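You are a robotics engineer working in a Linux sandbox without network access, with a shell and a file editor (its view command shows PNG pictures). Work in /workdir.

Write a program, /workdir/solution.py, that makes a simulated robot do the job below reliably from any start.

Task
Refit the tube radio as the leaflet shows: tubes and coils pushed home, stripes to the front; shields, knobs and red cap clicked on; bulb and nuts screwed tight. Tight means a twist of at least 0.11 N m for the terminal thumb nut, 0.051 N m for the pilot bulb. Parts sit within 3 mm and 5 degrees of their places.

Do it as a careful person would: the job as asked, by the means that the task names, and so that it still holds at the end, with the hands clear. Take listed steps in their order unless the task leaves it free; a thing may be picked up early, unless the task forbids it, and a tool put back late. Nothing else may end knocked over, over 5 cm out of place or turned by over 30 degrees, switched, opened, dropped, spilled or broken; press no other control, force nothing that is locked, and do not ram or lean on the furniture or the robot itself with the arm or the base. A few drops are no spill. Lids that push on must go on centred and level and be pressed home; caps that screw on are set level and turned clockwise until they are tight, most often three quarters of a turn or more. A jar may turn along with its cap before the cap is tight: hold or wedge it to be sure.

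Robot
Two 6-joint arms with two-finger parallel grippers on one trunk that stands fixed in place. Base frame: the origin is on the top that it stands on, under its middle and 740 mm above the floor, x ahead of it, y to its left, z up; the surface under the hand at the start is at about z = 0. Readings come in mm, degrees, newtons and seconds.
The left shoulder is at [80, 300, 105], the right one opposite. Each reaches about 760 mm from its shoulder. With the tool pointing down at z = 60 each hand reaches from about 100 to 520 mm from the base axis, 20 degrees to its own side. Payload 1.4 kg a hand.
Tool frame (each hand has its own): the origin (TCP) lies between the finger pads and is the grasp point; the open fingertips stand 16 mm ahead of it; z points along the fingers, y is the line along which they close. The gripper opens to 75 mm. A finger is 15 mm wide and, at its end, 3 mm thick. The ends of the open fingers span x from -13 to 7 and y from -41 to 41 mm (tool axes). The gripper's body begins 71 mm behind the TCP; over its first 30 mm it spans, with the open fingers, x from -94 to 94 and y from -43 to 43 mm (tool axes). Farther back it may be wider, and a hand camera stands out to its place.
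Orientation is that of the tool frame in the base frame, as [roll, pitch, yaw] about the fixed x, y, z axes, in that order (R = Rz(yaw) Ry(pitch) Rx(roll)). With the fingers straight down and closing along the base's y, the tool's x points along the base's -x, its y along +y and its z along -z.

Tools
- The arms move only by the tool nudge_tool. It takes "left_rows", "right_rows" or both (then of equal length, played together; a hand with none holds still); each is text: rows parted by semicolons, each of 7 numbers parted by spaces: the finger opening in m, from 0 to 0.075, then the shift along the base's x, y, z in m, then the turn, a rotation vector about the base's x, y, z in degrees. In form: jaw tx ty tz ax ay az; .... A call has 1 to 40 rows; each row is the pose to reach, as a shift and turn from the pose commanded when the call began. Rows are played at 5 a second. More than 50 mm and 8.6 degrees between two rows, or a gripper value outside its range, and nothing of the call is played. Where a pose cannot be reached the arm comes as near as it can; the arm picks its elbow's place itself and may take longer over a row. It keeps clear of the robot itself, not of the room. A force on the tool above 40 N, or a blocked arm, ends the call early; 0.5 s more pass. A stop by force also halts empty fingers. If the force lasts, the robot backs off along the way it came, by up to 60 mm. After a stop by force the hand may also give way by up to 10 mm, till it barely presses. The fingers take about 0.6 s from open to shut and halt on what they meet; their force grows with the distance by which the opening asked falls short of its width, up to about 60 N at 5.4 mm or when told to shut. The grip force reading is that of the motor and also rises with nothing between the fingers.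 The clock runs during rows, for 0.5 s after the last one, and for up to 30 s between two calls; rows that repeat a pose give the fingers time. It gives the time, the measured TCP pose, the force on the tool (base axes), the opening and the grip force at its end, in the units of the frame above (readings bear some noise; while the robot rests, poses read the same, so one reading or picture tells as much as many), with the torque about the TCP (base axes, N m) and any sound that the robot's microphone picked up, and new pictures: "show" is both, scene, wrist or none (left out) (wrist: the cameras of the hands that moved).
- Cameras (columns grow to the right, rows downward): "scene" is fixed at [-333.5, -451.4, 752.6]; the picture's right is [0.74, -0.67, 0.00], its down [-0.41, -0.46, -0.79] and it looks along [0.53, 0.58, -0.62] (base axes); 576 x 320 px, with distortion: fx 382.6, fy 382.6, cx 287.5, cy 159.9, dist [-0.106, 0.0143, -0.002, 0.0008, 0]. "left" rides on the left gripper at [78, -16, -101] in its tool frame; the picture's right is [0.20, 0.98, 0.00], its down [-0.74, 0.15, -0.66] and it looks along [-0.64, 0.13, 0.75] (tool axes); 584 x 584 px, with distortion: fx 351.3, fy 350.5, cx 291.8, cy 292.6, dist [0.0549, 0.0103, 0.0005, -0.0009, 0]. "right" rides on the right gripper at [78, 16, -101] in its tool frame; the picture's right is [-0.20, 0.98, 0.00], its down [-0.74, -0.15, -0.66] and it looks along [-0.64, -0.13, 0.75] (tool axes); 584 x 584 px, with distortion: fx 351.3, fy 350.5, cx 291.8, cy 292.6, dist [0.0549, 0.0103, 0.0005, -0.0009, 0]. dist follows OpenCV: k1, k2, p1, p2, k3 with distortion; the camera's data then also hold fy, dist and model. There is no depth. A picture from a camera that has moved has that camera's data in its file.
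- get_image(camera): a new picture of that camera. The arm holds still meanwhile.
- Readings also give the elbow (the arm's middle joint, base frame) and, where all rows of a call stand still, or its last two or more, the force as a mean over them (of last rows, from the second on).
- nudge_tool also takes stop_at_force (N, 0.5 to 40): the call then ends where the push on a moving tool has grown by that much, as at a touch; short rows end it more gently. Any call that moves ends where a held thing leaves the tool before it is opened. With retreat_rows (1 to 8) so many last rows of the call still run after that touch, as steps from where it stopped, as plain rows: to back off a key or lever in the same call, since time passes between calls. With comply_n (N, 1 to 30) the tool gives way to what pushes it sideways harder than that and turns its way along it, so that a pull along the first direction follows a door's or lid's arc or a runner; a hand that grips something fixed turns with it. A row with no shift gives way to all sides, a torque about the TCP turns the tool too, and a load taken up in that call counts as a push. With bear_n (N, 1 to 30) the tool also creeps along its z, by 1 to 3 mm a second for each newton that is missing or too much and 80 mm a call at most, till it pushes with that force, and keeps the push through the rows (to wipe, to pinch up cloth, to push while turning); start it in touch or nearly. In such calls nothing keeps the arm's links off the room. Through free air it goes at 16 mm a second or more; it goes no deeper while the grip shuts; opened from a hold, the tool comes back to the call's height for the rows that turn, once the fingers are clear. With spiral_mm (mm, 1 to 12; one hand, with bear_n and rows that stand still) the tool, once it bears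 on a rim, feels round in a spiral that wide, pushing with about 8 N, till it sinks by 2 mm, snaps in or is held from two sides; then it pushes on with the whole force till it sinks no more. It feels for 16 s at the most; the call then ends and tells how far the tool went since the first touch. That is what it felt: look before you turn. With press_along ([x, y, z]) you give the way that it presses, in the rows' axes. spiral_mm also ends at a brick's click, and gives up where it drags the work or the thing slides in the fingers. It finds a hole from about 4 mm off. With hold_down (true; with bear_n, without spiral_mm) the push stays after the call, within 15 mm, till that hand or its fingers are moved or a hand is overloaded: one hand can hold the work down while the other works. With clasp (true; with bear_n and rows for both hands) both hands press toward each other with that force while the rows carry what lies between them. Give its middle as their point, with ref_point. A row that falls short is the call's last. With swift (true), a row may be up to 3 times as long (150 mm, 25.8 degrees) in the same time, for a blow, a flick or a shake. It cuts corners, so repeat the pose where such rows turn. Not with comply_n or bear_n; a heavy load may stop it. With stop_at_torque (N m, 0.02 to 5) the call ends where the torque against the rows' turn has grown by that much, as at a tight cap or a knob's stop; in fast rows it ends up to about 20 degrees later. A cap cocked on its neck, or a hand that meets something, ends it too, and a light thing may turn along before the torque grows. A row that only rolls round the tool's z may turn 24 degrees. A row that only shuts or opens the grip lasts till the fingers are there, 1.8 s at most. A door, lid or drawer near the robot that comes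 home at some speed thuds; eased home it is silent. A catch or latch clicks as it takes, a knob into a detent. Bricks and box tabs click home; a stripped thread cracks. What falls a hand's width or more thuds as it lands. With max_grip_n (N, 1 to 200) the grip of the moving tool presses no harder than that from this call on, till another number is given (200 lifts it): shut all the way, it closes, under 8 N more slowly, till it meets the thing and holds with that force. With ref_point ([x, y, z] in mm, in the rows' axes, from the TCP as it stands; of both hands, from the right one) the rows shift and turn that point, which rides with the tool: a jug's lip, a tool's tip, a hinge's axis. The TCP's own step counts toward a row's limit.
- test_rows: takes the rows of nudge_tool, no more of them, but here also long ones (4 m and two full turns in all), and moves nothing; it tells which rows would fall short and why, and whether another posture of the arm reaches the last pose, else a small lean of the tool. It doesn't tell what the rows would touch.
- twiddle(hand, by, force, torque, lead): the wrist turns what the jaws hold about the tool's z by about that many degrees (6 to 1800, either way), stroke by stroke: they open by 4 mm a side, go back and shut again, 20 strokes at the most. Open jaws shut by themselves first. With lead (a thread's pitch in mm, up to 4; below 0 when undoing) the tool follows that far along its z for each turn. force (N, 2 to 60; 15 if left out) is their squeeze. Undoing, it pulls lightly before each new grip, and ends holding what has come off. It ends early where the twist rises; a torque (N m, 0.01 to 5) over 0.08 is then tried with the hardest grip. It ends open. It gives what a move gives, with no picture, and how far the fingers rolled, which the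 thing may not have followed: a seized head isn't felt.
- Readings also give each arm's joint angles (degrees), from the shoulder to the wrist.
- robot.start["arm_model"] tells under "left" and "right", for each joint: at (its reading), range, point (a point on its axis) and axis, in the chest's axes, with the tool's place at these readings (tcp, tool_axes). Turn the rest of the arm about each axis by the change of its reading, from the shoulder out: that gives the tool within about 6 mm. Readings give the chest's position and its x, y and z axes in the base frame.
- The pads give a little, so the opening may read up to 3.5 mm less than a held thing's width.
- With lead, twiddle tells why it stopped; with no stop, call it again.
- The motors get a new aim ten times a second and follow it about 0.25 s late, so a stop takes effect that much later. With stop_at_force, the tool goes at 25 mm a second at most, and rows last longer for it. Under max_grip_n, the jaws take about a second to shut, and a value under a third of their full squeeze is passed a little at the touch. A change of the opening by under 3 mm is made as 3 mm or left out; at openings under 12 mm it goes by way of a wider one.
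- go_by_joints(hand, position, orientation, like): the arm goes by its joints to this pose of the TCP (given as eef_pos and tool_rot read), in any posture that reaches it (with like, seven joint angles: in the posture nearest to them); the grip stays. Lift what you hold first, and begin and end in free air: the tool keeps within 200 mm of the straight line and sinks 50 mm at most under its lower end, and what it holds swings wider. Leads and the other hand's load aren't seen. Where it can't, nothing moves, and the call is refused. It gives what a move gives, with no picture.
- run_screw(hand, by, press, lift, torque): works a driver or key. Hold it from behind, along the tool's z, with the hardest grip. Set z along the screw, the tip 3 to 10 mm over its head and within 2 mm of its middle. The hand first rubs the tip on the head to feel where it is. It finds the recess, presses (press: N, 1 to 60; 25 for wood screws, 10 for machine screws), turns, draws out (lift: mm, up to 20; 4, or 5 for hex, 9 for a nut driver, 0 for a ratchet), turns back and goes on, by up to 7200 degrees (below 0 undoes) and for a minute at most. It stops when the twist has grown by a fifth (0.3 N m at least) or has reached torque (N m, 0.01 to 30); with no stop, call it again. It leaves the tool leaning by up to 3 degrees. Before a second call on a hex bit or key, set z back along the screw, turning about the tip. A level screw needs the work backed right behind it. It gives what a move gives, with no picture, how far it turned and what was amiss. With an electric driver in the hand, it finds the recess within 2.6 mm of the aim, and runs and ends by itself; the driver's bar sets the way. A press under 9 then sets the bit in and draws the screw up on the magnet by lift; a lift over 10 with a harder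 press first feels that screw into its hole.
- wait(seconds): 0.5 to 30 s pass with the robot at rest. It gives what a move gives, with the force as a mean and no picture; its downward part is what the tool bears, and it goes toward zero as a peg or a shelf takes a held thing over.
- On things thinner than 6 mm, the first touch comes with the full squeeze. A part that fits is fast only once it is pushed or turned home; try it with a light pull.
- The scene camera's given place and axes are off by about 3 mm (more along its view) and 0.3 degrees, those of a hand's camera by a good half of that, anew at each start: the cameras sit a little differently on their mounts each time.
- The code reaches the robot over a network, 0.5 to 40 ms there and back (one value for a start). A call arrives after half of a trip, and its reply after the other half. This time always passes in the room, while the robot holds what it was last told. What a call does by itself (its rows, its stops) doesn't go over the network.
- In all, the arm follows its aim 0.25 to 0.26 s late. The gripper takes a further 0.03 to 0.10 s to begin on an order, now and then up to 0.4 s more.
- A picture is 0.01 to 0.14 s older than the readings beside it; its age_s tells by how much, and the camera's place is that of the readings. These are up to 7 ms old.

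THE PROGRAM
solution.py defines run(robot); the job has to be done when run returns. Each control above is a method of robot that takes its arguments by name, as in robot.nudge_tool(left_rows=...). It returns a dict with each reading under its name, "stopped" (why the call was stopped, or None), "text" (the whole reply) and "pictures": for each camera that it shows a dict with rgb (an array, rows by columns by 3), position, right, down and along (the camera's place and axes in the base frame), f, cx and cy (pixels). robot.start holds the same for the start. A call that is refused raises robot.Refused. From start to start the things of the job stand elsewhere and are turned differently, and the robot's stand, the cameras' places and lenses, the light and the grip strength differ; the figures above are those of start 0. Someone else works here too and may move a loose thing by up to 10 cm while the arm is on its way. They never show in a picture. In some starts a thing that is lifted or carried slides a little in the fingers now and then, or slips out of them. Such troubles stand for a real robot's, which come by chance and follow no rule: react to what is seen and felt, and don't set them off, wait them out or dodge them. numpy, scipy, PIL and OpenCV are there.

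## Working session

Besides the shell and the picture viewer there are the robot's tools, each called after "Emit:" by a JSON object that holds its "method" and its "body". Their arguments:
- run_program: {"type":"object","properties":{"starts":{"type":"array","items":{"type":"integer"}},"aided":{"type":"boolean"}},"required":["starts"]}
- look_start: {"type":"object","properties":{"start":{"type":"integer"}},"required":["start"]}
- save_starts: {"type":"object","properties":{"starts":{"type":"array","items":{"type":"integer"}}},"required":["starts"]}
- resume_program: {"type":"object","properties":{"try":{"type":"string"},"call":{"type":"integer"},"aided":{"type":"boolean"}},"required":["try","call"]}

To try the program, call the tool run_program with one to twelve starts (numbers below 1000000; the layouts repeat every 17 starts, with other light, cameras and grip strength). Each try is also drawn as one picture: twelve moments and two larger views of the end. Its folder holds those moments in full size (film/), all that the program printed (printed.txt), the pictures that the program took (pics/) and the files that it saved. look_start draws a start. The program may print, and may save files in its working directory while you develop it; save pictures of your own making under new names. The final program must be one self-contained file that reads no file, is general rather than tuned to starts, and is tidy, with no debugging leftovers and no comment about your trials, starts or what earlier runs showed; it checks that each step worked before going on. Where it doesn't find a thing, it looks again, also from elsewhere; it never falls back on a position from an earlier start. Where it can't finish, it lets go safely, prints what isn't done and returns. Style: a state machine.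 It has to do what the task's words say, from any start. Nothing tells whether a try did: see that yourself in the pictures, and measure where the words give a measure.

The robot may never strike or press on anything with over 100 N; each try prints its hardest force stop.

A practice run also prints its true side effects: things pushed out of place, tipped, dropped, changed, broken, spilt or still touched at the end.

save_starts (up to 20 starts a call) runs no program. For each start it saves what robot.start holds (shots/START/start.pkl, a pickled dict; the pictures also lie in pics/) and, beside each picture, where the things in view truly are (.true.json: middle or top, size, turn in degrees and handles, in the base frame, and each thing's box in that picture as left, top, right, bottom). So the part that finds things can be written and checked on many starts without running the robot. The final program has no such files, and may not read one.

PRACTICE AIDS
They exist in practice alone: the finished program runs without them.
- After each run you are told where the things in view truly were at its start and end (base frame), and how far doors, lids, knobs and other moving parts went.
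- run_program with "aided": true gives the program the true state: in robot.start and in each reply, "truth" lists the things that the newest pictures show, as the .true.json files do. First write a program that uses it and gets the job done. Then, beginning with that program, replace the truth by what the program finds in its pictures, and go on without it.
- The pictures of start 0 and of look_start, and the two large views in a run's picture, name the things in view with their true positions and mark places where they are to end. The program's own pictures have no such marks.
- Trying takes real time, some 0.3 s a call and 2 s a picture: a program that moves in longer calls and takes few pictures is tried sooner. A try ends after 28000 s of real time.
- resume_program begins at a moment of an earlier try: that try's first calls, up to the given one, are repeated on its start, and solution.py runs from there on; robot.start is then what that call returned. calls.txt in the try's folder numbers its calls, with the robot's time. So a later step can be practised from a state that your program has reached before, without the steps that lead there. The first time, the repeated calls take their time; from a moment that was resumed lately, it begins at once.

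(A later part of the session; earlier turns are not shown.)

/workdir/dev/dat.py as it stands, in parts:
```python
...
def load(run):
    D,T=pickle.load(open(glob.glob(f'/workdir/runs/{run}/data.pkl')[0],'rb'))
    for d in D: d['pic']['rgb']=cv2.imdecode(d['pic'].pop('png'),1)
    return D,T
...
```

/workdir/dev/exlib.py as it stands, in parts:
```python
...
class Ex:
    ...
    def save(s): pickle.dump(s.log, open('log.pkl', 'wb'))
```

Emit:
{"method": "run_program", "body": {"starts": [165,171,168,166], "aided": true}}

```text
start 165: the program ran to its end; ended at 2172 s after 2500 calls; force stops 0; side effects: none; picture: runs/042_start165/film.png
truly, at the start (base frame, mm): terminal thumb nut middle [488.0, 247.0, 7.0], turned -123.0 degrees; terminal thumb nut middle [558.0, 480.0, 7.0], turned 75.0 degrees; pilot bulb middle [365.0, -319.0, 8.0], turned -27.0 degrees; small knob middle [324.0, -171.0, 10.0], turned 23.0 degrees; red coil middle [411.0, -132.0, 41.0], turned -88.0 degrees; yellow coil middle [412.0, -192.0, 41.0], turned -88.0 degrees; blue coil middle [409.0, -72.0, 41.0], turned -88.0 degrees; slim tube middle [189.0, 587.0, 50.0], turned -61.0 degrees; slim tube middle [223.0, 526.0, 50.0], turned -61.0 degrees; tube shield middle [504.0, -165.0, 20.0], turned 2.0 degrees; tube shield middle [532.0, -56.0, 20.0], turned -43.0 degrees; power tube middle [232.0, 652.0, 62.0], turned -61.0 degrees; power tube middle [301.0, 530.0, 62.0], turned -61.0 degrees; rectifier tube middle [267.0, 591.0, 63.0], turned -61.0 degrees; radio chassis middle [325.0, 210.0, 53.0], turned -90.0 degrees; coil holder middle [411.0, -157.0, 10.0], turned -88.0 degrees
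truly, at the end (base frame, mm): terminal thumb nut middle [257.0, 362.0, 63.0], turned -2.0 degrees; terminal thumb nut middle [257.0, 312.0, 63.0], turned -147.0 degrees; red bulb cap middle [257.0, 62.0, 70.0], turned 171.0 degrees; small knob middle [257.0, 122.0, 63.0], turned 171.0 degrees; large knob middle [257.0, 186.0, 63.0], turned 83.0 degrees; small knob middle [257.0, 252.0, 63.0], turned 13.0 degrees; red coil middle [323.0, 350.0, 71.0], turned -91.0 degrees; yellow coil middle [323.0, 210.0, 71.0], turned -89.0 degrees; blue coil middle [323.0, 70.0, 71.0], turned -89.0 degrees; tube shield middle [323.0, 140.0, 91.0], turned -96.0 degrees; tube shield middle [323.0, 280.0, 91.0], turned -136.0 degrees; power tube middle [392.0, 341.0, 92.0], turned -90.0 degrees; power tube middle [391.0, 265.0, 92.0], turned -90.0 degrees; rectifier tube middle [392.0, 185.0, 93.0], turned -90.0 degrees; tube holder middle [236.0, 574.0, 10.0], turned -61.0 degrees; radio chassis middle [325.0, 210.0, 53.0], turned -90.0 degrees
Looking from elsewhere, as there is no free way for the arm.
The radio is refitted.

start 171: the program ran to its end; ended at 2376 s after 2774 calls; force stops 0; side effects: none; picture: runs/042_start171/film.png
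truly, at the start (base frame, mm): terminal thumb nut middle [542.0, 453.0, 7.0], turned 67.0 degrees; terminal thumb nut middle [83.0, 487.0, 7.0], turned -76.0 degrees; pilot bulb middle [235.0, -122.0, 8.0], turned 73.0 degrees; red bulb cap middle [344.0, -388.0, 14.0], turned 7.0 degrees; small knob middle [131.0, -220.0, 10.0], turned 20.0 degrees; small knob middle [282.0, -182.0, 10.0], turned 164.0 degrees; red coil middle [359.0, -177.0, 41.0], turned -91.0 degrees; yellow coil middle [480.0, -286.0, 17.0], turned -89.0 degrees; blue coil middle [360.0, -117.0, 41.0], turned -91.0 degrees; slim tube middle [279.0, 474.0, 50.0], turned -97.0 degrees; slim tube middle [270.0, 405.0, 50.0], turned -97.0 degrees; tube shield middle [99.0, -10.0, 20.0], turned 110.0 degrees; tube shield middle [104.0, 129.0, 20.0], turned -37.0 degrees; power tube middle [352.0, 501.0, 62.0], turned -97.0 degrees; power tube middle [336.0, 362.0, 62.0], turned -97.0 degrees; rectifier tube middle [344.0, 431.0, 63.0], turned -97.0 degrees
truly, at the end (base frame, mm): terminal thumb nut middle [207.0, 212.0, 63.0], turned -95.0 degrees; terminal thumb nut middle [207.0, 262.0, 63.0], turned -70.0 degrees; red bulb cap middle [207.0, -38.0, 70.0], turned 100.0 degrees; small knob middle [207.0, 22.0, 63.0], turned 171.0 degrees; large knob middle [207.0, 86.0, 63.0], turned -114.0 degrees; small knob middle [207.0, 152.0, 63.0], turned 95.0 degrees; red coil middle [273.0, 250.0, 71.0], turned -91.0 degrees; yellow coil middle [273.0, 110.0, 71.0], turned -90.0 degrees; blue coil middle [273.0, -30.0, 71.0], turned -91.0 degrees; slim tube middle [273.0, 180.0, 80.0], turned -90.0 degrees; tube shield middle [273.0, 180.0, 91.0], turned -139.0 degrees; tube shield middle [273.0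, 40.0, 91.0], turned 133.0 degrees; power tube middle [341.0, 240.0, 92.0], turned -90.0 degrees; power tube middle [341.0, 165.0, 92.0], turned -90.0 degrees; rectifier tube middle [341.0, 85.0, 93.0], turned -90.0 degrees; tube holder middle [309.0, 435.0, 10.0], turned -97.0 degrees
INSERT: the pilot bulb does not go into its place.
The radio is refitted.

start 168: the program ran to its end; ended at 2452 s after 2942 calls; force stops 0; side effects: none; picture: runs/042_start168/film.png
truly, at the start (base frame, mm): terminal thumb nut middle [529.0, 705.0, 7.0], turned -143.0 degrees; terminal thumb nut middle [244.0, 552.0, 7.0], turned 165.0 degrees; pilot bulb middle [196.0, 47.0, 8.0], turned -169.0 degrees; small knob middle [276.0, -55.0, 10.0], turned -170.0 degrees; large knob middle [268.0, -130.0, 10.0], turned -152.0 degrees; small knob middle [129.0, 45.0, 10.0], turned -42.0 degrees; red coil middle [415.0, -100.0, 41.0], turned -90.0 degrees; yellow coil middle [409.0, -297.0, 17.0], turned 83.0 degrees; blue coil middle [415.0, -40.0, 41.0], turned -90.0 degrees; slim tube middle [379.0, 567.0, 50.0], turned -87.0 degrees; slim tube middle [383.0, 497.0, 50.0], turned -87.0 degrees; tube shield middle [115.0, -71.0, 20.0], turned 129.0 degrees; tube shield middle [271.0, -244.0, 20.0], turned 67.0 degrees; power tube middle [448.0, 605.0, 62.0], turned -87.0 degrees; power tube middle [454.0, 465.0, 62.0], turned -87.0 degrees; rectifier tube middle [451.0, 535.0, 63.0], turned -87.0 degrees
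truly, at the end (base frame, mm): terminal thumb nut middle [257.0, 312.0, 63.0], turned -157.0 degrees; terminal thumb nut middle [257.0, 362.0, 63.0], turned 168.0 degrees; red bulb cap middle [257.0, 62.0, 70.0], turned -50.0 degrees; small knob middle [257.0, 252.0, 63.0], turned -170.0 degrees; large knob middle [257.0, 186.0, 63.0], turned -12.0 degrees; small knob middle [257.0, 122.0, 63.0], turned 57.0 degrees; red coil middle [323.0, 350.0, 71.0], turned -91.0 degrees; yellow coil middle [323.0, 210.0, 71.0], turned -89.0 degrees; blue coil middle [323.0, 70.0, 71.0], turned -89.0 degrees; tube shield middle [323.0, 140.0, 91.0], turned -160.0 degrees; tube shield middle [323.0, 280.0, 91.0], turned -151.0 degrees; power tube middle [392.0, 340.0, 92.0], turned -90.0 degrees; power tube middle [392.0, 265.0, 92.0], turned -90.0 degrees; rectifier tube middle [392.0, 185.0, 93.0], turned -90.0 degrees; tube holder middle [416.0, 534.0, 10.0], turned -87.0 degrees; coil holder middle [415.0, -125.0, 10.0], turned -90.0 degrees
Looking from elsewhere, as there is no free way for the arm.
The radio is refitted.

start 166: the program ran to its end; ended at 2301 s after 2720 calls; force stops 0; side effects: none; picture: runs/042_start166/film.png
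truly, at the start (base frame, mm): terminal thumb nut middle [137.0, 182.0, 7.0], turned 81.0 degrees; terminal thumb nut middle [435.0, 192.0, 7.0], turned 45.0 degrees; red bulb cap middle [317.0, -318.0, 14.0], turned -21.0 degrees; small knob middle [474.0, -537.0, 10.0], turned -86.0 degrees; large knob middle [510.0, -406.0, 10.0], turned -66.0 degrees; small knob middle [503.0, -338.0, 10.0], turned -10.0 degrees; red coil middle [414.0, -350.0, 41.0], turned -90.0 degrees; yellow coil middle [415.0, -410.0, 41.0], turned -90.0 degrees; blue coil middle [415.0, -290.0, 41.0], turned -90.0 degrees; slim tube middle [238.0, 303.0, 50.0], turned -94.0 degrees; tube shield middle [116.0, -123.0, 20.0], turned 104.0 degrees; tube shield middle [223.0, -294.0, 20.0], turned -30.0 degrees; power tube middle [311.0, 332.0, 62.0], turned -94.0 degrees; power tube middle [300.0, 193.0, 62.0], turned -94.0 degrees; rectifier tube middle [305.0, 262.0, 63.0], turned -94.0 degrees; coil holder middle [415.0, -375.0, 10.0], turned -90.0 degrees
truly, at the end (base frame, mm): red bulb cap middle [257.0, -188.0, 70.0], turned 148.0 degrees; small knob middle [257.0, -128.0, 63.0], turned 74.0 degrees; large knob middle [257.0, -64.0, 63.0], turned -66.0 degrees; small knob middle [257.0, 2.0, 63.0], turned -11.0 degrees; red coil middle [323.0, 100.0, 71.0], turned -90.0 degrees; yellow coil middle [323.0, -40.0, 71.0], turned -91.0 degrees; blue coil middle [323.0, -180.0, 71.0], turned -91.0 degrees; slim tube middle [323.0, 30.0, 80.0], turned -90.0 degrees; tube shield middle [323.0, 30.0, 91.0], turned 176.0 degrees; tube shield middle [323.0, -110.0, 91.0], turned 170.0 degrees; power tube middle [391.0, 90.0, 92.0], turned -90.0 degrees; power tube middle [391.0, 15.0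, 92.0], turned -90.0 degrees; rectifier tube middle [391.0, -65.0, 93.0], turned -90.0 degrees; coil holder middle [415.0, -375.0, 10.0], turned -90.0 degrees; tube holder middle [270.0, 265.0, 10.0], turned -94.0 degrees
PICK: the pilot bulb does not show under the hand.
The pilot bulb is not where it was.
The radio is refitted.
```

```bash
cd /workdir/dev; export OMP_NUM_THREADS=1 OPENBLAS_NUM_THREADS=1; grep -nE "stock|stand|shield" ../runs/042_start165/log.txt | cut -c1-420 | head -30; python - <<'E'
import json,glob,numpy as np
fs=sorted(glob.glob('/workdir/runs/041_start165/pics/*.json'),key=lambda f:int(f.split('/')[-1].split('_')[0]))
out=[]
for f in fs:
    n=f.split('/')[-1][:-5]
    if int(n.split('_')[0])<2300: continue
    d=json.load(open(f));p=np.array(d['position']);a=np.array(d['along']);t=p-a*(p[2]-20)/a[2]
    out.append(f"{n[:6]}({t[0]:.0f},{t[1]:.0f};{p[2]:.0f})")
print(' '.join(out)); print(d)
E
```

```text
24:  stock +thunut82 +pilbul80 +larkno79 +smakno78 +smakno72 +yelcoi72 +redcap72 +blucoi72 +redcoi70 +slitub70 +rectub68 +slitub67 +thunut63 +powtub63 +tubshi57 +powtub55 +tubshi34 missing []
25:stand [-0.1 0.4] clutter [('[652. -362.]', '[92. 80.]'), ('[660. 826.]', '[72. 72.]')] leaflet [76. 213. 150.] holders ['[68. 108.]', '[34.8 116.5]']
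30:  stock +thunut80 -thunut82 missing []
68:  stock +thunut77 -thunut63 missing []
83:  stock +thunut76![462. 523. 7.] -thunut77![460. 520. 7.] missing []
121:  stock +pilbul82 -pilbul80 missing []
171:  stock +redcap72 -redcap72 missing []
213:  stock +larkno81 -larkno79 missing []
244:  stock +smakno76 -smakno78 missing []
274:  stock +smakno71 -smakno72 missing []
316:  stock +blucoi66 -blucoi72 missing []
349:  stock +yelcoi69 -yelcoi72 missing []
365:  stock +yelcoi71![181. -53. 35.] -yelcoi69![180. -60. 35.] missing []
397:  stock +redcoi65 -redcoi70 missing []
428:  stock +slitub62 -slitub70 missing []
463:  stock +slitub59 -slitub67 missing []
497:  stock +tubshi61 -tubshi57 missing []
500:MOVE tube shield 1784 cost 11.8 right pitch 75 [541.9 -46.7 19.7] -> [332. 290. 50.] True wider 0 cpu 1.9
519:MOVE tube shield 1839 cost 0.2 left pitch 12 [332. 290. 92.6] -> [332. 290. 51.6] True wider 0 cpu 0.1
535:DONE 13 tube shield 1864 True T[0. 0. 0.] y-136/-90 t0/0
541:  stock +tubshi45 -tubshi34 missing []
544:MOVE tube shield 1896 cost 7.5 right pitch -60 [513.7 -156.1 19.7] -> [180. -60. 0.] False wider 0 cpu 2.0
556:  stock +tubshi50![180. -59. 41.] -tubshi45![180. -60. 41.] missing []
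559:MOVE tube shield 1939 cost 0.5 left pitch 18 [180.1 -59.3 41.] -> [332. 150. 50.] True wider 0 cpu 0.2
583:DONE 14 tube shield 1987 True T[0. 0. 0.] y-96/-90 t0/0
588:  stock +rectub53 -rectub68 missing []
621:  stock +powtub57 -powtub63 missing []
654:  stock +powtub55 -powtub55 missing []
2300_l(279,621;151) 2308_l(351,635;199) 2313_l(565,204;224) 2317_l(545,206;198) 2364_l(594,189;222) 2372_r(496,-4;151) 2377_r(509,-23;179) 2385_l(617,-221;154) 2395_r(512,-7;173) 2406_r(512,-36;130) 2414_r(510,-15;162) 2419_r(-69,110;153) 2429_r(46,162;96) 2460_r(6,140;112) 2469_l(520,185;246) 2477_l(456,213;198) 2502_l(516,182;243) 2510_r(-55,-490;205) 2515_r(-9,-454;232) 2520_r(-238,-441;133) 2530_l(59,-408;246) 2538_r(224,-396;240) 2546_l(61,-305;267) 2551_l(134,-119;258) 2559_r(222,-289;249) 2564_r(166,-136;251) 2569_r(273,-224;249) 2577_l(196,18;254) 2586_r(483,-345;246) 2591_r(306,-153;248) 2599_l(24,58;238) 2607_r(368,-68;249) 2612_r(408,-57;282) 2617_r(486,-253;338) 2622_r(465,-506;297) 2627_r(115,-492;312) 2632_r(236,-375;286) 2637_r(234,-232;288) 2642_r(146,-138;291) 2647_r(397,-130;289) 2655_l(498,243;344) 2660_l(461,469;340) 2665_l(325,643;294) 2670_l(122,737;295) 2675_l(-61,490;292) 2680_l(132,514;289) 2685_l(241,373;291) 2690_l(241,203;293) 2695_l(137,91;297) 2700_l(432,728;252) 2705_l(327,558;278) 2713_r(514,-108;246) 2718_r(509,-206;251) 2726_l(-34,534;222) 2732_l(-36,536;242) 2737_l(-59,600;195) 2742_l(-33,575;294) 2747_l(-21,552;306) 2754_l(57,-405;245) 2762_r(224,-396;241) 2770_l(100,502;255) 2778_l(111,-470;191) 2783_l(184,554;260) 2791_r(55,227;258) 2799_l(162,799;261) 2804_l(-37,835;164) 2809_l(-40,811;234) 2814_l(-359,660;132) 2819_l(-21,801;296) 2824_l(-21,801;296) 2829_l(52,521;260) 2836_l(55,-404;245) 2843_l(47,868;251) 2852_r(224,-396;241) 2860_l(2,593;249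) 2865_l(-56,445;219) 2870_l(-91,474;214) 2875_l(-262,489;127) 2880_l(47,539;255) 2885_l(58,838;265) 2890_l(-68,1061;122) 2895_l(-32,764;232) 2900_l(-35,758;224) 2905_l(-24,795;298) 2910_l(-16,770;310) 2915_l(50,503;260) 2920_l(-64,418;219) 2925_l(-104,440;214) 2933_r(15,309;260) 2938_r(15,309;260) 2943_r(15,309;260) 2951_l(58,765;262) 2956_l(-36,833;141) 2961_l(-34,694;230) 2966_l(-37,687;240) 2971_l(-43,828;142) 2976_l(-38,692;231) 2981_l(-40,684;240) 2986_l(-46,828;142) 2991_l(-39,688;230) 2996_l(-42,680;240) 3001_l(-46,827;142) 3006_l(-39,684;230) 3012_l(-41,677;240) 3017_l(-45,822;141) 3022_l(-39,681;231) 3027_l(-41,673;240) 3032_l(-47,814;141) 3037_l(-39,677;230) 3042_l(-42,668;240) 3047_l(-45,819;140) 3052_l(-38,681;230) 3057_l(-41,672;240) 3062_l(-46,815;140) 3067_l(-38,678;229) 3072_l(-41,670;239) 3077_l(-47,814;141) 3082_l(-37,677;231) 3087_l(-42,669;240)
{'position': [-50.0, 659.5, 240.3], 'right': [-0.2691, 0.9626, 0.0301], 'down': [0.9624, 0.2675, 0.0482], 'along': [0.0384, 0.0419, -0.9984], 'f': 351.3, 'cx': 291.8, 'cy': 292.6, 'fy': 350.5, 'dist': [0.0549, 0.0103, 0.0005, -0.0009, 0], 'model': 'radial', 'age_s': 0.096}
```

```bash
cd /workdir/dev; cat > pn.py <<'E'
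import sys,glob
from PIL import Image,ImageDraw
run=sys.argv[1];ns=sys.argv[2].split(',');S=int(sys.argv[3]) if len(sys.argv)>3 else 360
fs=[glob.glob(f'/workdir/runs/{run.replace("_","_start")}/pics/{int(n):03d}_*.png')[0] for n in ns]
W=Image.new('RGB',(S*min(4,len(fs)),S*((len(fs)+3)//4)))
for i,f in enumerate(fs):
    im=Image.open(f).convert('RGB').resize((S,S));ImageDraw.Draw(im).text((5,S-15),f.split('/')[-1],fill='yellow');W.paste(im,(S*(i%4),S*(i//4)))
W.save('/workdir/pics/pm.png')
E
python pn.py 041_165 2510,2515,2612,2617,2713,2718,2726,2732,2747,2804,2956,2966; cat ../src/35_room.py ../src/40_vision.py; grep -n "def table_walls" -A28 ../src/*.py | cut -d- -f3- 
```

```text
# --------------------------------------------------------------------------------- obstacles

ROOMY = 25.0  # a clearance beyond which nothing is gained


class Block:
    """A box between two corners of a frame, its upright edges rounded."""

    def __init__(self, frame, low, high, rounding=0.0):
        self.frame = frame @ pose(np.add(low, high) / 2)
        self.half, self.rounding = np.subtract(high, low) / 2, rounding
        self.span = np.abs(self.frame[:3, :3]) @ self.half

    def distance(self, points):
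        def corner(a, b):
            return np.hypot(np.maximum(a, 0), np.maximum(b, 0)) + np.minimum(np.maximum(a, b), 0)
        local = np.abs((points - self.frame[:3, 3]) @ self.frame[:3, :3]) - self.half
        x, y, z = np.moveaxis(local, -1, 0)
        return corner(corner(x + self.rounding, y + self.rounding) - self.rounding, z)


def column(frame, radius, low, high):
    return Block(frame, (-radius, -radius, low), (radius, radius, high), radius)


def clearance(spheres, blocks, enough=ROOMY):
    """The least gap to the blocks for each set of spheres (..., spheres, x y z radius)."""
    flat = spheres.reshape(-1, 4)
    gaps = np.full(len(flat), enough)
    low, high = (flat[:, :3].T - flat[:, 3] - enough).copy(), (flat[:, :3].T + flat[:, 3] + enough).copy()
    lowest, highest = low.min(1, initial=np.inf), high.max(1, initial=-np.inf)
    for block in blocks:
        first, last = block.frame[:3, 3] - block.span, block.frame[:3, 3] + block.span
        if (lowest < last).all() and (highest > first).all():
            near = np.flatnonzero(((low < last[:, None]) & (high > first[:, None])).all(0))
            gaps[near] = np.minimum(gaps[near], block.distance(flat[near, :3]) - flat[near, 3])
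    return gaps.reshape(spheres.shape[:-1]).min(-1)


def gaps_at(points, blocks, enough=ROOMY):
    return clearance(np.insert(points, 3, 0, -1)[..., None, :], blocks, enough)


def moved_spheres(frames, spheres):
    spheres = np.asarray(spheres, float)
    centres = spheres[:, :3] @ np.swapaxes(frames[..., :3, :3], -1, -2) + frames[..., None, :3, 3]
    return np.concatenate([centres, np.broadcast_to(spheres[:, 3:], centres.shape[:-1] + (1,))], -1)


def finger_section(depth):
    """Back edge, front edge and thickness of a finger at some z of the tool."""
    return np.interp(depth, [-52, -38, -22, 15.5], [-92, -60, -40, -7]), 7.0, 6.9 - depth / 4


@lru_cache(None)
def hand_spheres(hand, jaw):
    spheres = []
    for depth in (13.8, 9, 3, -4, -13, -24, -37, -53):
        back, front, thick = finger_section(depth)
        count = 2 + int((front - back - thick) / max(14, 1.1 * thick))
        spheres += [(x, side * (jaw + thick) / 2, depth, thick / 2) for side in (-1, 1)
                    for x in np.linspace(back + thick / 2, front - thick / 2 + 0.5, count)]
    spheres += [(x, y, -80, 17) for x in (-82, -56, -30, -4) for y in (-30, 0, 30)]
    spheres += [(-44, 0, z, 35) for z in (-110, -145, -180)] + [(-82, 0, -104, 19)]
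    camera = np.array([83, -17.5 if hand == 'left' else 17.5, -107, 18])
    spheres += [camera, *np.linspace((-15, 0, -122, 13), camera * [1, 1, 1, 0.6], 5)[1:4]]
    return np.array(spheres, float)


LINK_SPHERES = {1: [(0, 0, z, 38) for z in (120, 170, 215, 264)],
                2: [(x, 0, 58, 38) for x in (55, 105, 155, 200, 245)],
                3: [(48, 0, -28, 36), (68, 0, -74, 38)]}


def stand_blocks(frame):
    """The mast of the fixed camera and the feet of the arms."""
    blocks = [column(frame, 51, 0, 52), Block(frame, (-36, -36, 0), (36, 36, 80)),
              column(frame, 28, 0, 115), column(frame @ pose((0, 0, 90), rot(1, -21)), 26, 0, 600)]
    for foot in frame @ pose([shoulder * (1, 1, 0) for shoulder in SHOULDER.values()]):
        blocks += [column(foot, 56, 0, 140), Block(foot, (-42, -106, 0), (42, 106, 18))]
    return blocks


@lru_cache(None)
def keep_out(hand):
    """Roughly where the robot will not take a hand, going by its own readings."""
    blocks = [column(pose(), 60, 0, 92), column(pose((0, 0, 90), rot(1, -21)), 38, 0, 600)]
    for name, shoulder in SHOULDER.items():
        foot, more = pose(shoulder * (1, 1, 0)), 20 * (name != hand)
        half = np.array([39, 116, 59]) + more
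        blocks += [column(foot, 54 + more, 0, 105 + 2 * more), Block(foot, -half, half)]
    return blocks


def chassis_blocks(frame):
    blocks = [Block(frame, (-107, -180, -PLATE_HEIGHT), (103, 180, 0)),
              Block(frame, (38, -163, 0), (94, -87, 57))]
    for kind, place in STEPS:
        if kind.post:
            blocks.append(column(frame @ pose((*place, 0)), kind.post, 0, kind.entry))
    return blocks


def unknown_blocks(chassis):
    """The room to keep out of before the things on the table are known."""
    return [Block(pose(), (-200, -1100, 0), (900, 1100, 100)), Block(pose(), (480, -1100, 0), (900, 1100, 180)),
            Block(chassis, (-600, 190, 0), (600, 1400, 75)), Block(chassis, (-600, -1400, 0), (600, -190, 75))]
# ---------------------------------------------------------------------------------- pictures

def camera_pose(data):
    axes = np.array([data['right'], data['down'], data['along']], float).T
    return pose(data['position'], Rotation.from_matrix(axes).as_matrix())


def white_balance(pictures):
    """Gains that give the table its usual green in one camera's pictures."""
    pixels = np.concatenate([rgb[::4, ::4].reshape(-1, 3) for rgb in pictures]).astype(float)
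    red, green, blue = pixels.T
    table = (green ** 2 > 1.3 * red * blue) & (green > np.maximum(red, blue)) & (green > 50)
    return TABLE_GREEN / np.median(pixels[table], 0) if table.sum() > 200 else np.ones(3)


class View:
    """A picture of a hand camera, with the colour classes of all that the hand leaves free."""

    def __init__(self, data, model, joints, width, gains):
        self.model, self.joints, self.width = model, joints, width
        self.focus, self.centre = np.array([data['f'], data['fy']]), np.array([data['cx'], data['cy']])
        self.distortion, self.rgb = data['dist'], data['rgb']
        self.place()
        self.classify(gains)

    def place(self):
        self.camera = self.model.tool(self.joints) @ self.model.mount()
        self.eye = self.camera[:3, 3]

    def classify(self, gains):
        smooth = cv2.GaussianBlur(self.rgb.astype(np.float32), (0, 0), 0.7) * np.float32(gains)
        hsv = cv2.cvtColor(smooth, cv2.COLOR_RGB2HSV)
        hsv[..., 0] = (hsv[..., 0] + 60) % 360 - 60
        self.classes = np.full(hsv.shape[:2], bits('any'), np.uint16)
        for name, ranges in COLOURS.items():
            self.classes[cv2.inRange(hsv, *np.array(ranges, float).T.copy()) > 0] |= bits(name)
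        hulls = [list(itertools.product((-95, 10), (-70, 70), (-90, -58)))]
        for side in (-1, 1):
            hulls.append([(x, side * (self.width / 2 + y), depth) for depth in (16, -22, -38, -52, -68)
                          for x in finger_section(depth)[:2] for y in (0, finger_section(depth)[2])])
        for hull in hulls:
            seen = placed(inverse(self.model.mount()), hull)
            corners = cv2.convexHull(np.int32(seen[:, :2] / seen[:, 2:] * self.focus + self.centre))
            cv2.fillConvexPoly(self.classes, corners, 0)
            cv2.polylines(self.classes, [corners], True, 0, 5)

    def project(self, points):
        seen = (points - self.eye) @ self.camera[:3, :3]
        flat = np.clip(seen[..., :2] / np.maximum(seen[..., 2:], 1e-3), -2, 2)
        square = np.sum(flat ** 2, -1, keepdims=True)
        k1, k2, p1, p2 = self.distortion[:4]
        scale = 1 + square * (k1 + k2 * square) + 2 * flat @ [[p2], [p1]]
        return (flat * scale + square * (p2, p1)) * self.focus + self.centre

    def classes_at(self, pixels):
        """Zero where a pixel is outside the picture or shows the hand."""
        column, row = np.moveaxis(np.rint(pixels).astype(int), -1, 0)
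        rows, columns = self.classes.shape
        inside = (row >= 0) & (row < rows) & (column >= 0) & (column < columns)
        return self.classes[row * inside, column * inside] * inside

    def sees(self, points, blocks):
        seen = self.classes_at(self.project(points)) > 0
        seen[seen] = in_sight(points[seen], self.eye, blocks)
        return seen

    def edges(self, frame, contour, reach):
        """Seek the edge across each contour point, up to reach pixels away.

        Gives how each point moves with a twist of the frame and with the contour's growth, how
        far off its edge is, and how sure that edge is.
        """
        points, tangents, outward, inner, outer = contour
        points = placed(frame, points)
        pixels = self.project(points)
        slope = np.stack([self.project(points + step) - pixels for step in np.eye(3) / 100], -1) * 100
        normal = unit(turned(slope @ frame[:3, :3], tangents))[:, ::-1] * (1, -1)
        normal *= np.sign(np.sum(normal * turned(slope @ frame[:3, :3], outward), -1))[:, None]
        offsets = np.arange(-reach - 2.5, reach + 2.6, 0.5)
        across = np.float32(pixels[:, None] + offsets[:, None] * normal[:, None])
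        colours = cv2.remap(self.rgb, across, None, cv2.INTER_CUBIC).astype(float)
        classes = self.classes_at(across)
        step = length(colours[:, 7:-3] + colours[:, 6:-4] - colours[:, 4:-6] - colours[:, 3:-7])
        before, after = classes[:, :-10], classes[:, 10:]
        fits = (before & inner[:, None] > 0) * 0.7 + 0.3
        fits *= ((after & outer[:, None] > 0) & (after & inner[:, None] == 0)) * 0.5 + 0.5
        peaks = (step >= np.roll(step, 1, 1)) & (step >= np.roll(step, -1, 1))
        peaks[:, [0, -1]] = False
        sure = peaks * fits * step / (step + 30) * (before > 0) * (after > 0)
        best = np.argmax(sure * (1 - 0.3 * np.abs(offsets[5:-5]) / reach), 1)
        low, top, high = (step[np.arange(len(best)), (best + i) % step.shape[1]] for i in (-1, 0, 1))
        miss = offsets[best + 5] + 0.25 * (high - low) / np.maximum(2 * top - high - low, 1e-3)
        shift, lever = np.einsum('ni,nij->nj', normal, slope), points - frame[:3, 3]
        change = np.c_[shift, np.radians(np.cross(lever, shift)), np.sum(lever * shift, 1)]
        seen = (classes[:, len(offsets) // 2 - 5] > 0) & (classes[:, len(offsets) // 2 + 5] > 0)
        return change[seen], miss[seen], sure[np.arange(len(best)), best][seen]


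def in_sight(points, eyes, blocks):
    """Whether no block stands between points and eyes."""
    shares = np.linspace(0.14, 0.9, 24 if blocks else 1)[:, None] ** 2
    rays = points[..., None, :] + (eyes - points)[..., None, :] * shares
    return clearance(np.insert(rays, 3, 0, -1), blocks, 0.1) > 0


@dataclass
class Match:
    frame: np.ndarray
    covariance: np.ndarray
    found: float  # contour points that have their edge
    share: float  # ... as a share of those in view


def match_edges(views, contour_of, frame, spread, reaches, noise=1.0, start=np.zeros(6)):
    """Move a frame till its contour lies on the edges of the pictures.

    The columns of spread are the twists by which the frame may be off, one deviation each.
    The contour's size may be a little off too, and blur may swell it.
    """
    spread = np.c_[spread, np.zeros((6, 2))]
    state = np.linalg.lstsq(spread, start, rcond=None)[0]
    for reach in reaches:
        now = twisted(frame, spread @ state)
        contours = [(view, contour_of(now, view)) for view in views]
        edges = [view.edges(now, contour, reach) for view, contour in contours if len(contour[0])]
        if not edges:
            return Match(frame, spread @ spread.T, 0, 0)
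        change, miss, sure = (np.concatenate(column) for column in zip(*edges))
        change = np.c_[change[:, :6] @ spread[:, :-2], 0.012 * change[:, 6], np.full(len(miss), 0.5)]
        step, state[-2:] = np.zeros_like(state), 0
        for scale in np.geomspace(reach, max(0.9, reach / 4), 5):
            weight = sure / (1 + ((miss - change @ step) / scale) ** 2) ** 2 / noise ** 2
            normal = change.T * weight @ change + np.eye(len(state))
            step = np.linalg.solve(normal, change.T @ (weight * miss) - state)
        state = state + step
    found = np.sum(np.minimum(1, 2.5 * sure) * (np.abs(miss - change @ step) < 1.2))
    return Match(twisted(frame, spread @ state), spread @ np.linalg.solve(normal, spread.T),
                 found, found / max(len(miss), 1))


def agreement(view, points, colours):
    """For each point: 1 if it shows one of its colours, -1 if another, 0 if it is not seen."""
    classes = view.classes_at(view.project(points))
    return (classes & colours > 0) * 2.0 - (classes > 0)


def search(score, frame, spread, rounds=4, count=600):
    """The best of many random frames round the given one, closing in round by round."""
    random = np.random.default_rng(0)
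    best = np.zeros(spread.shape[1])
    for scale in 1.3 * 0.55 ** np.arange(rounds):
        states = best + scale * random.normal(size=(count, len(best))) * (np.arange(count) > 0)[:, None]
        twists = states @ spread.T
        frames = pose(frame[:3, 3] + twists[:, :3], from_rotvec(twists[:, 3:]) @ frame[:3, :3])
        scores = score(frames) - 0.002 * np.sum(states ** 2, 1)
        best = states[np.argmax(scores)]
    return twisted(frame, spread @ best)
../src/42_plate.py:59:def table_walls(views, margin):
    """Blocks that begin a margin beyond the green table, and one behind the robot."""
    x, y = np.arange(-200, 1200, 10), np.arange(-1400, 1400, 10)
    spots = np.stack(np.broadcast_arrays(x[:, None], y, 0), -1)
    green = sum(np.maximum(agreement(view, spots, bits('table')), -0.5) for view in views) > 0
    green = ndimage.label(ndimage.binary_opening(green, np.ones((3, 3))))[0]
    sizes = np.bincount(green.ravel())
    green = (green > 0) & (sizes[green] > 250)
    (front, back), (right, left) = x[green.sum(1) > 8][[0, -1]], y[green.sum(0) > 8][[0, -1]]
    return [Block(pose(), (back + margin, -2000, -500), (2000, 2000, 1500)),
            Block(pose(), (120, max(left + margin, 420), -500), (2000, 2000, 1500)),
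            Block(pose(), (120, -2000, -500), (2000, min(right - margin, -420), 1500)),
            Block(pose(), (-2000, -2000, -500), (min(front - 35, -65), 2000, 200))]
```

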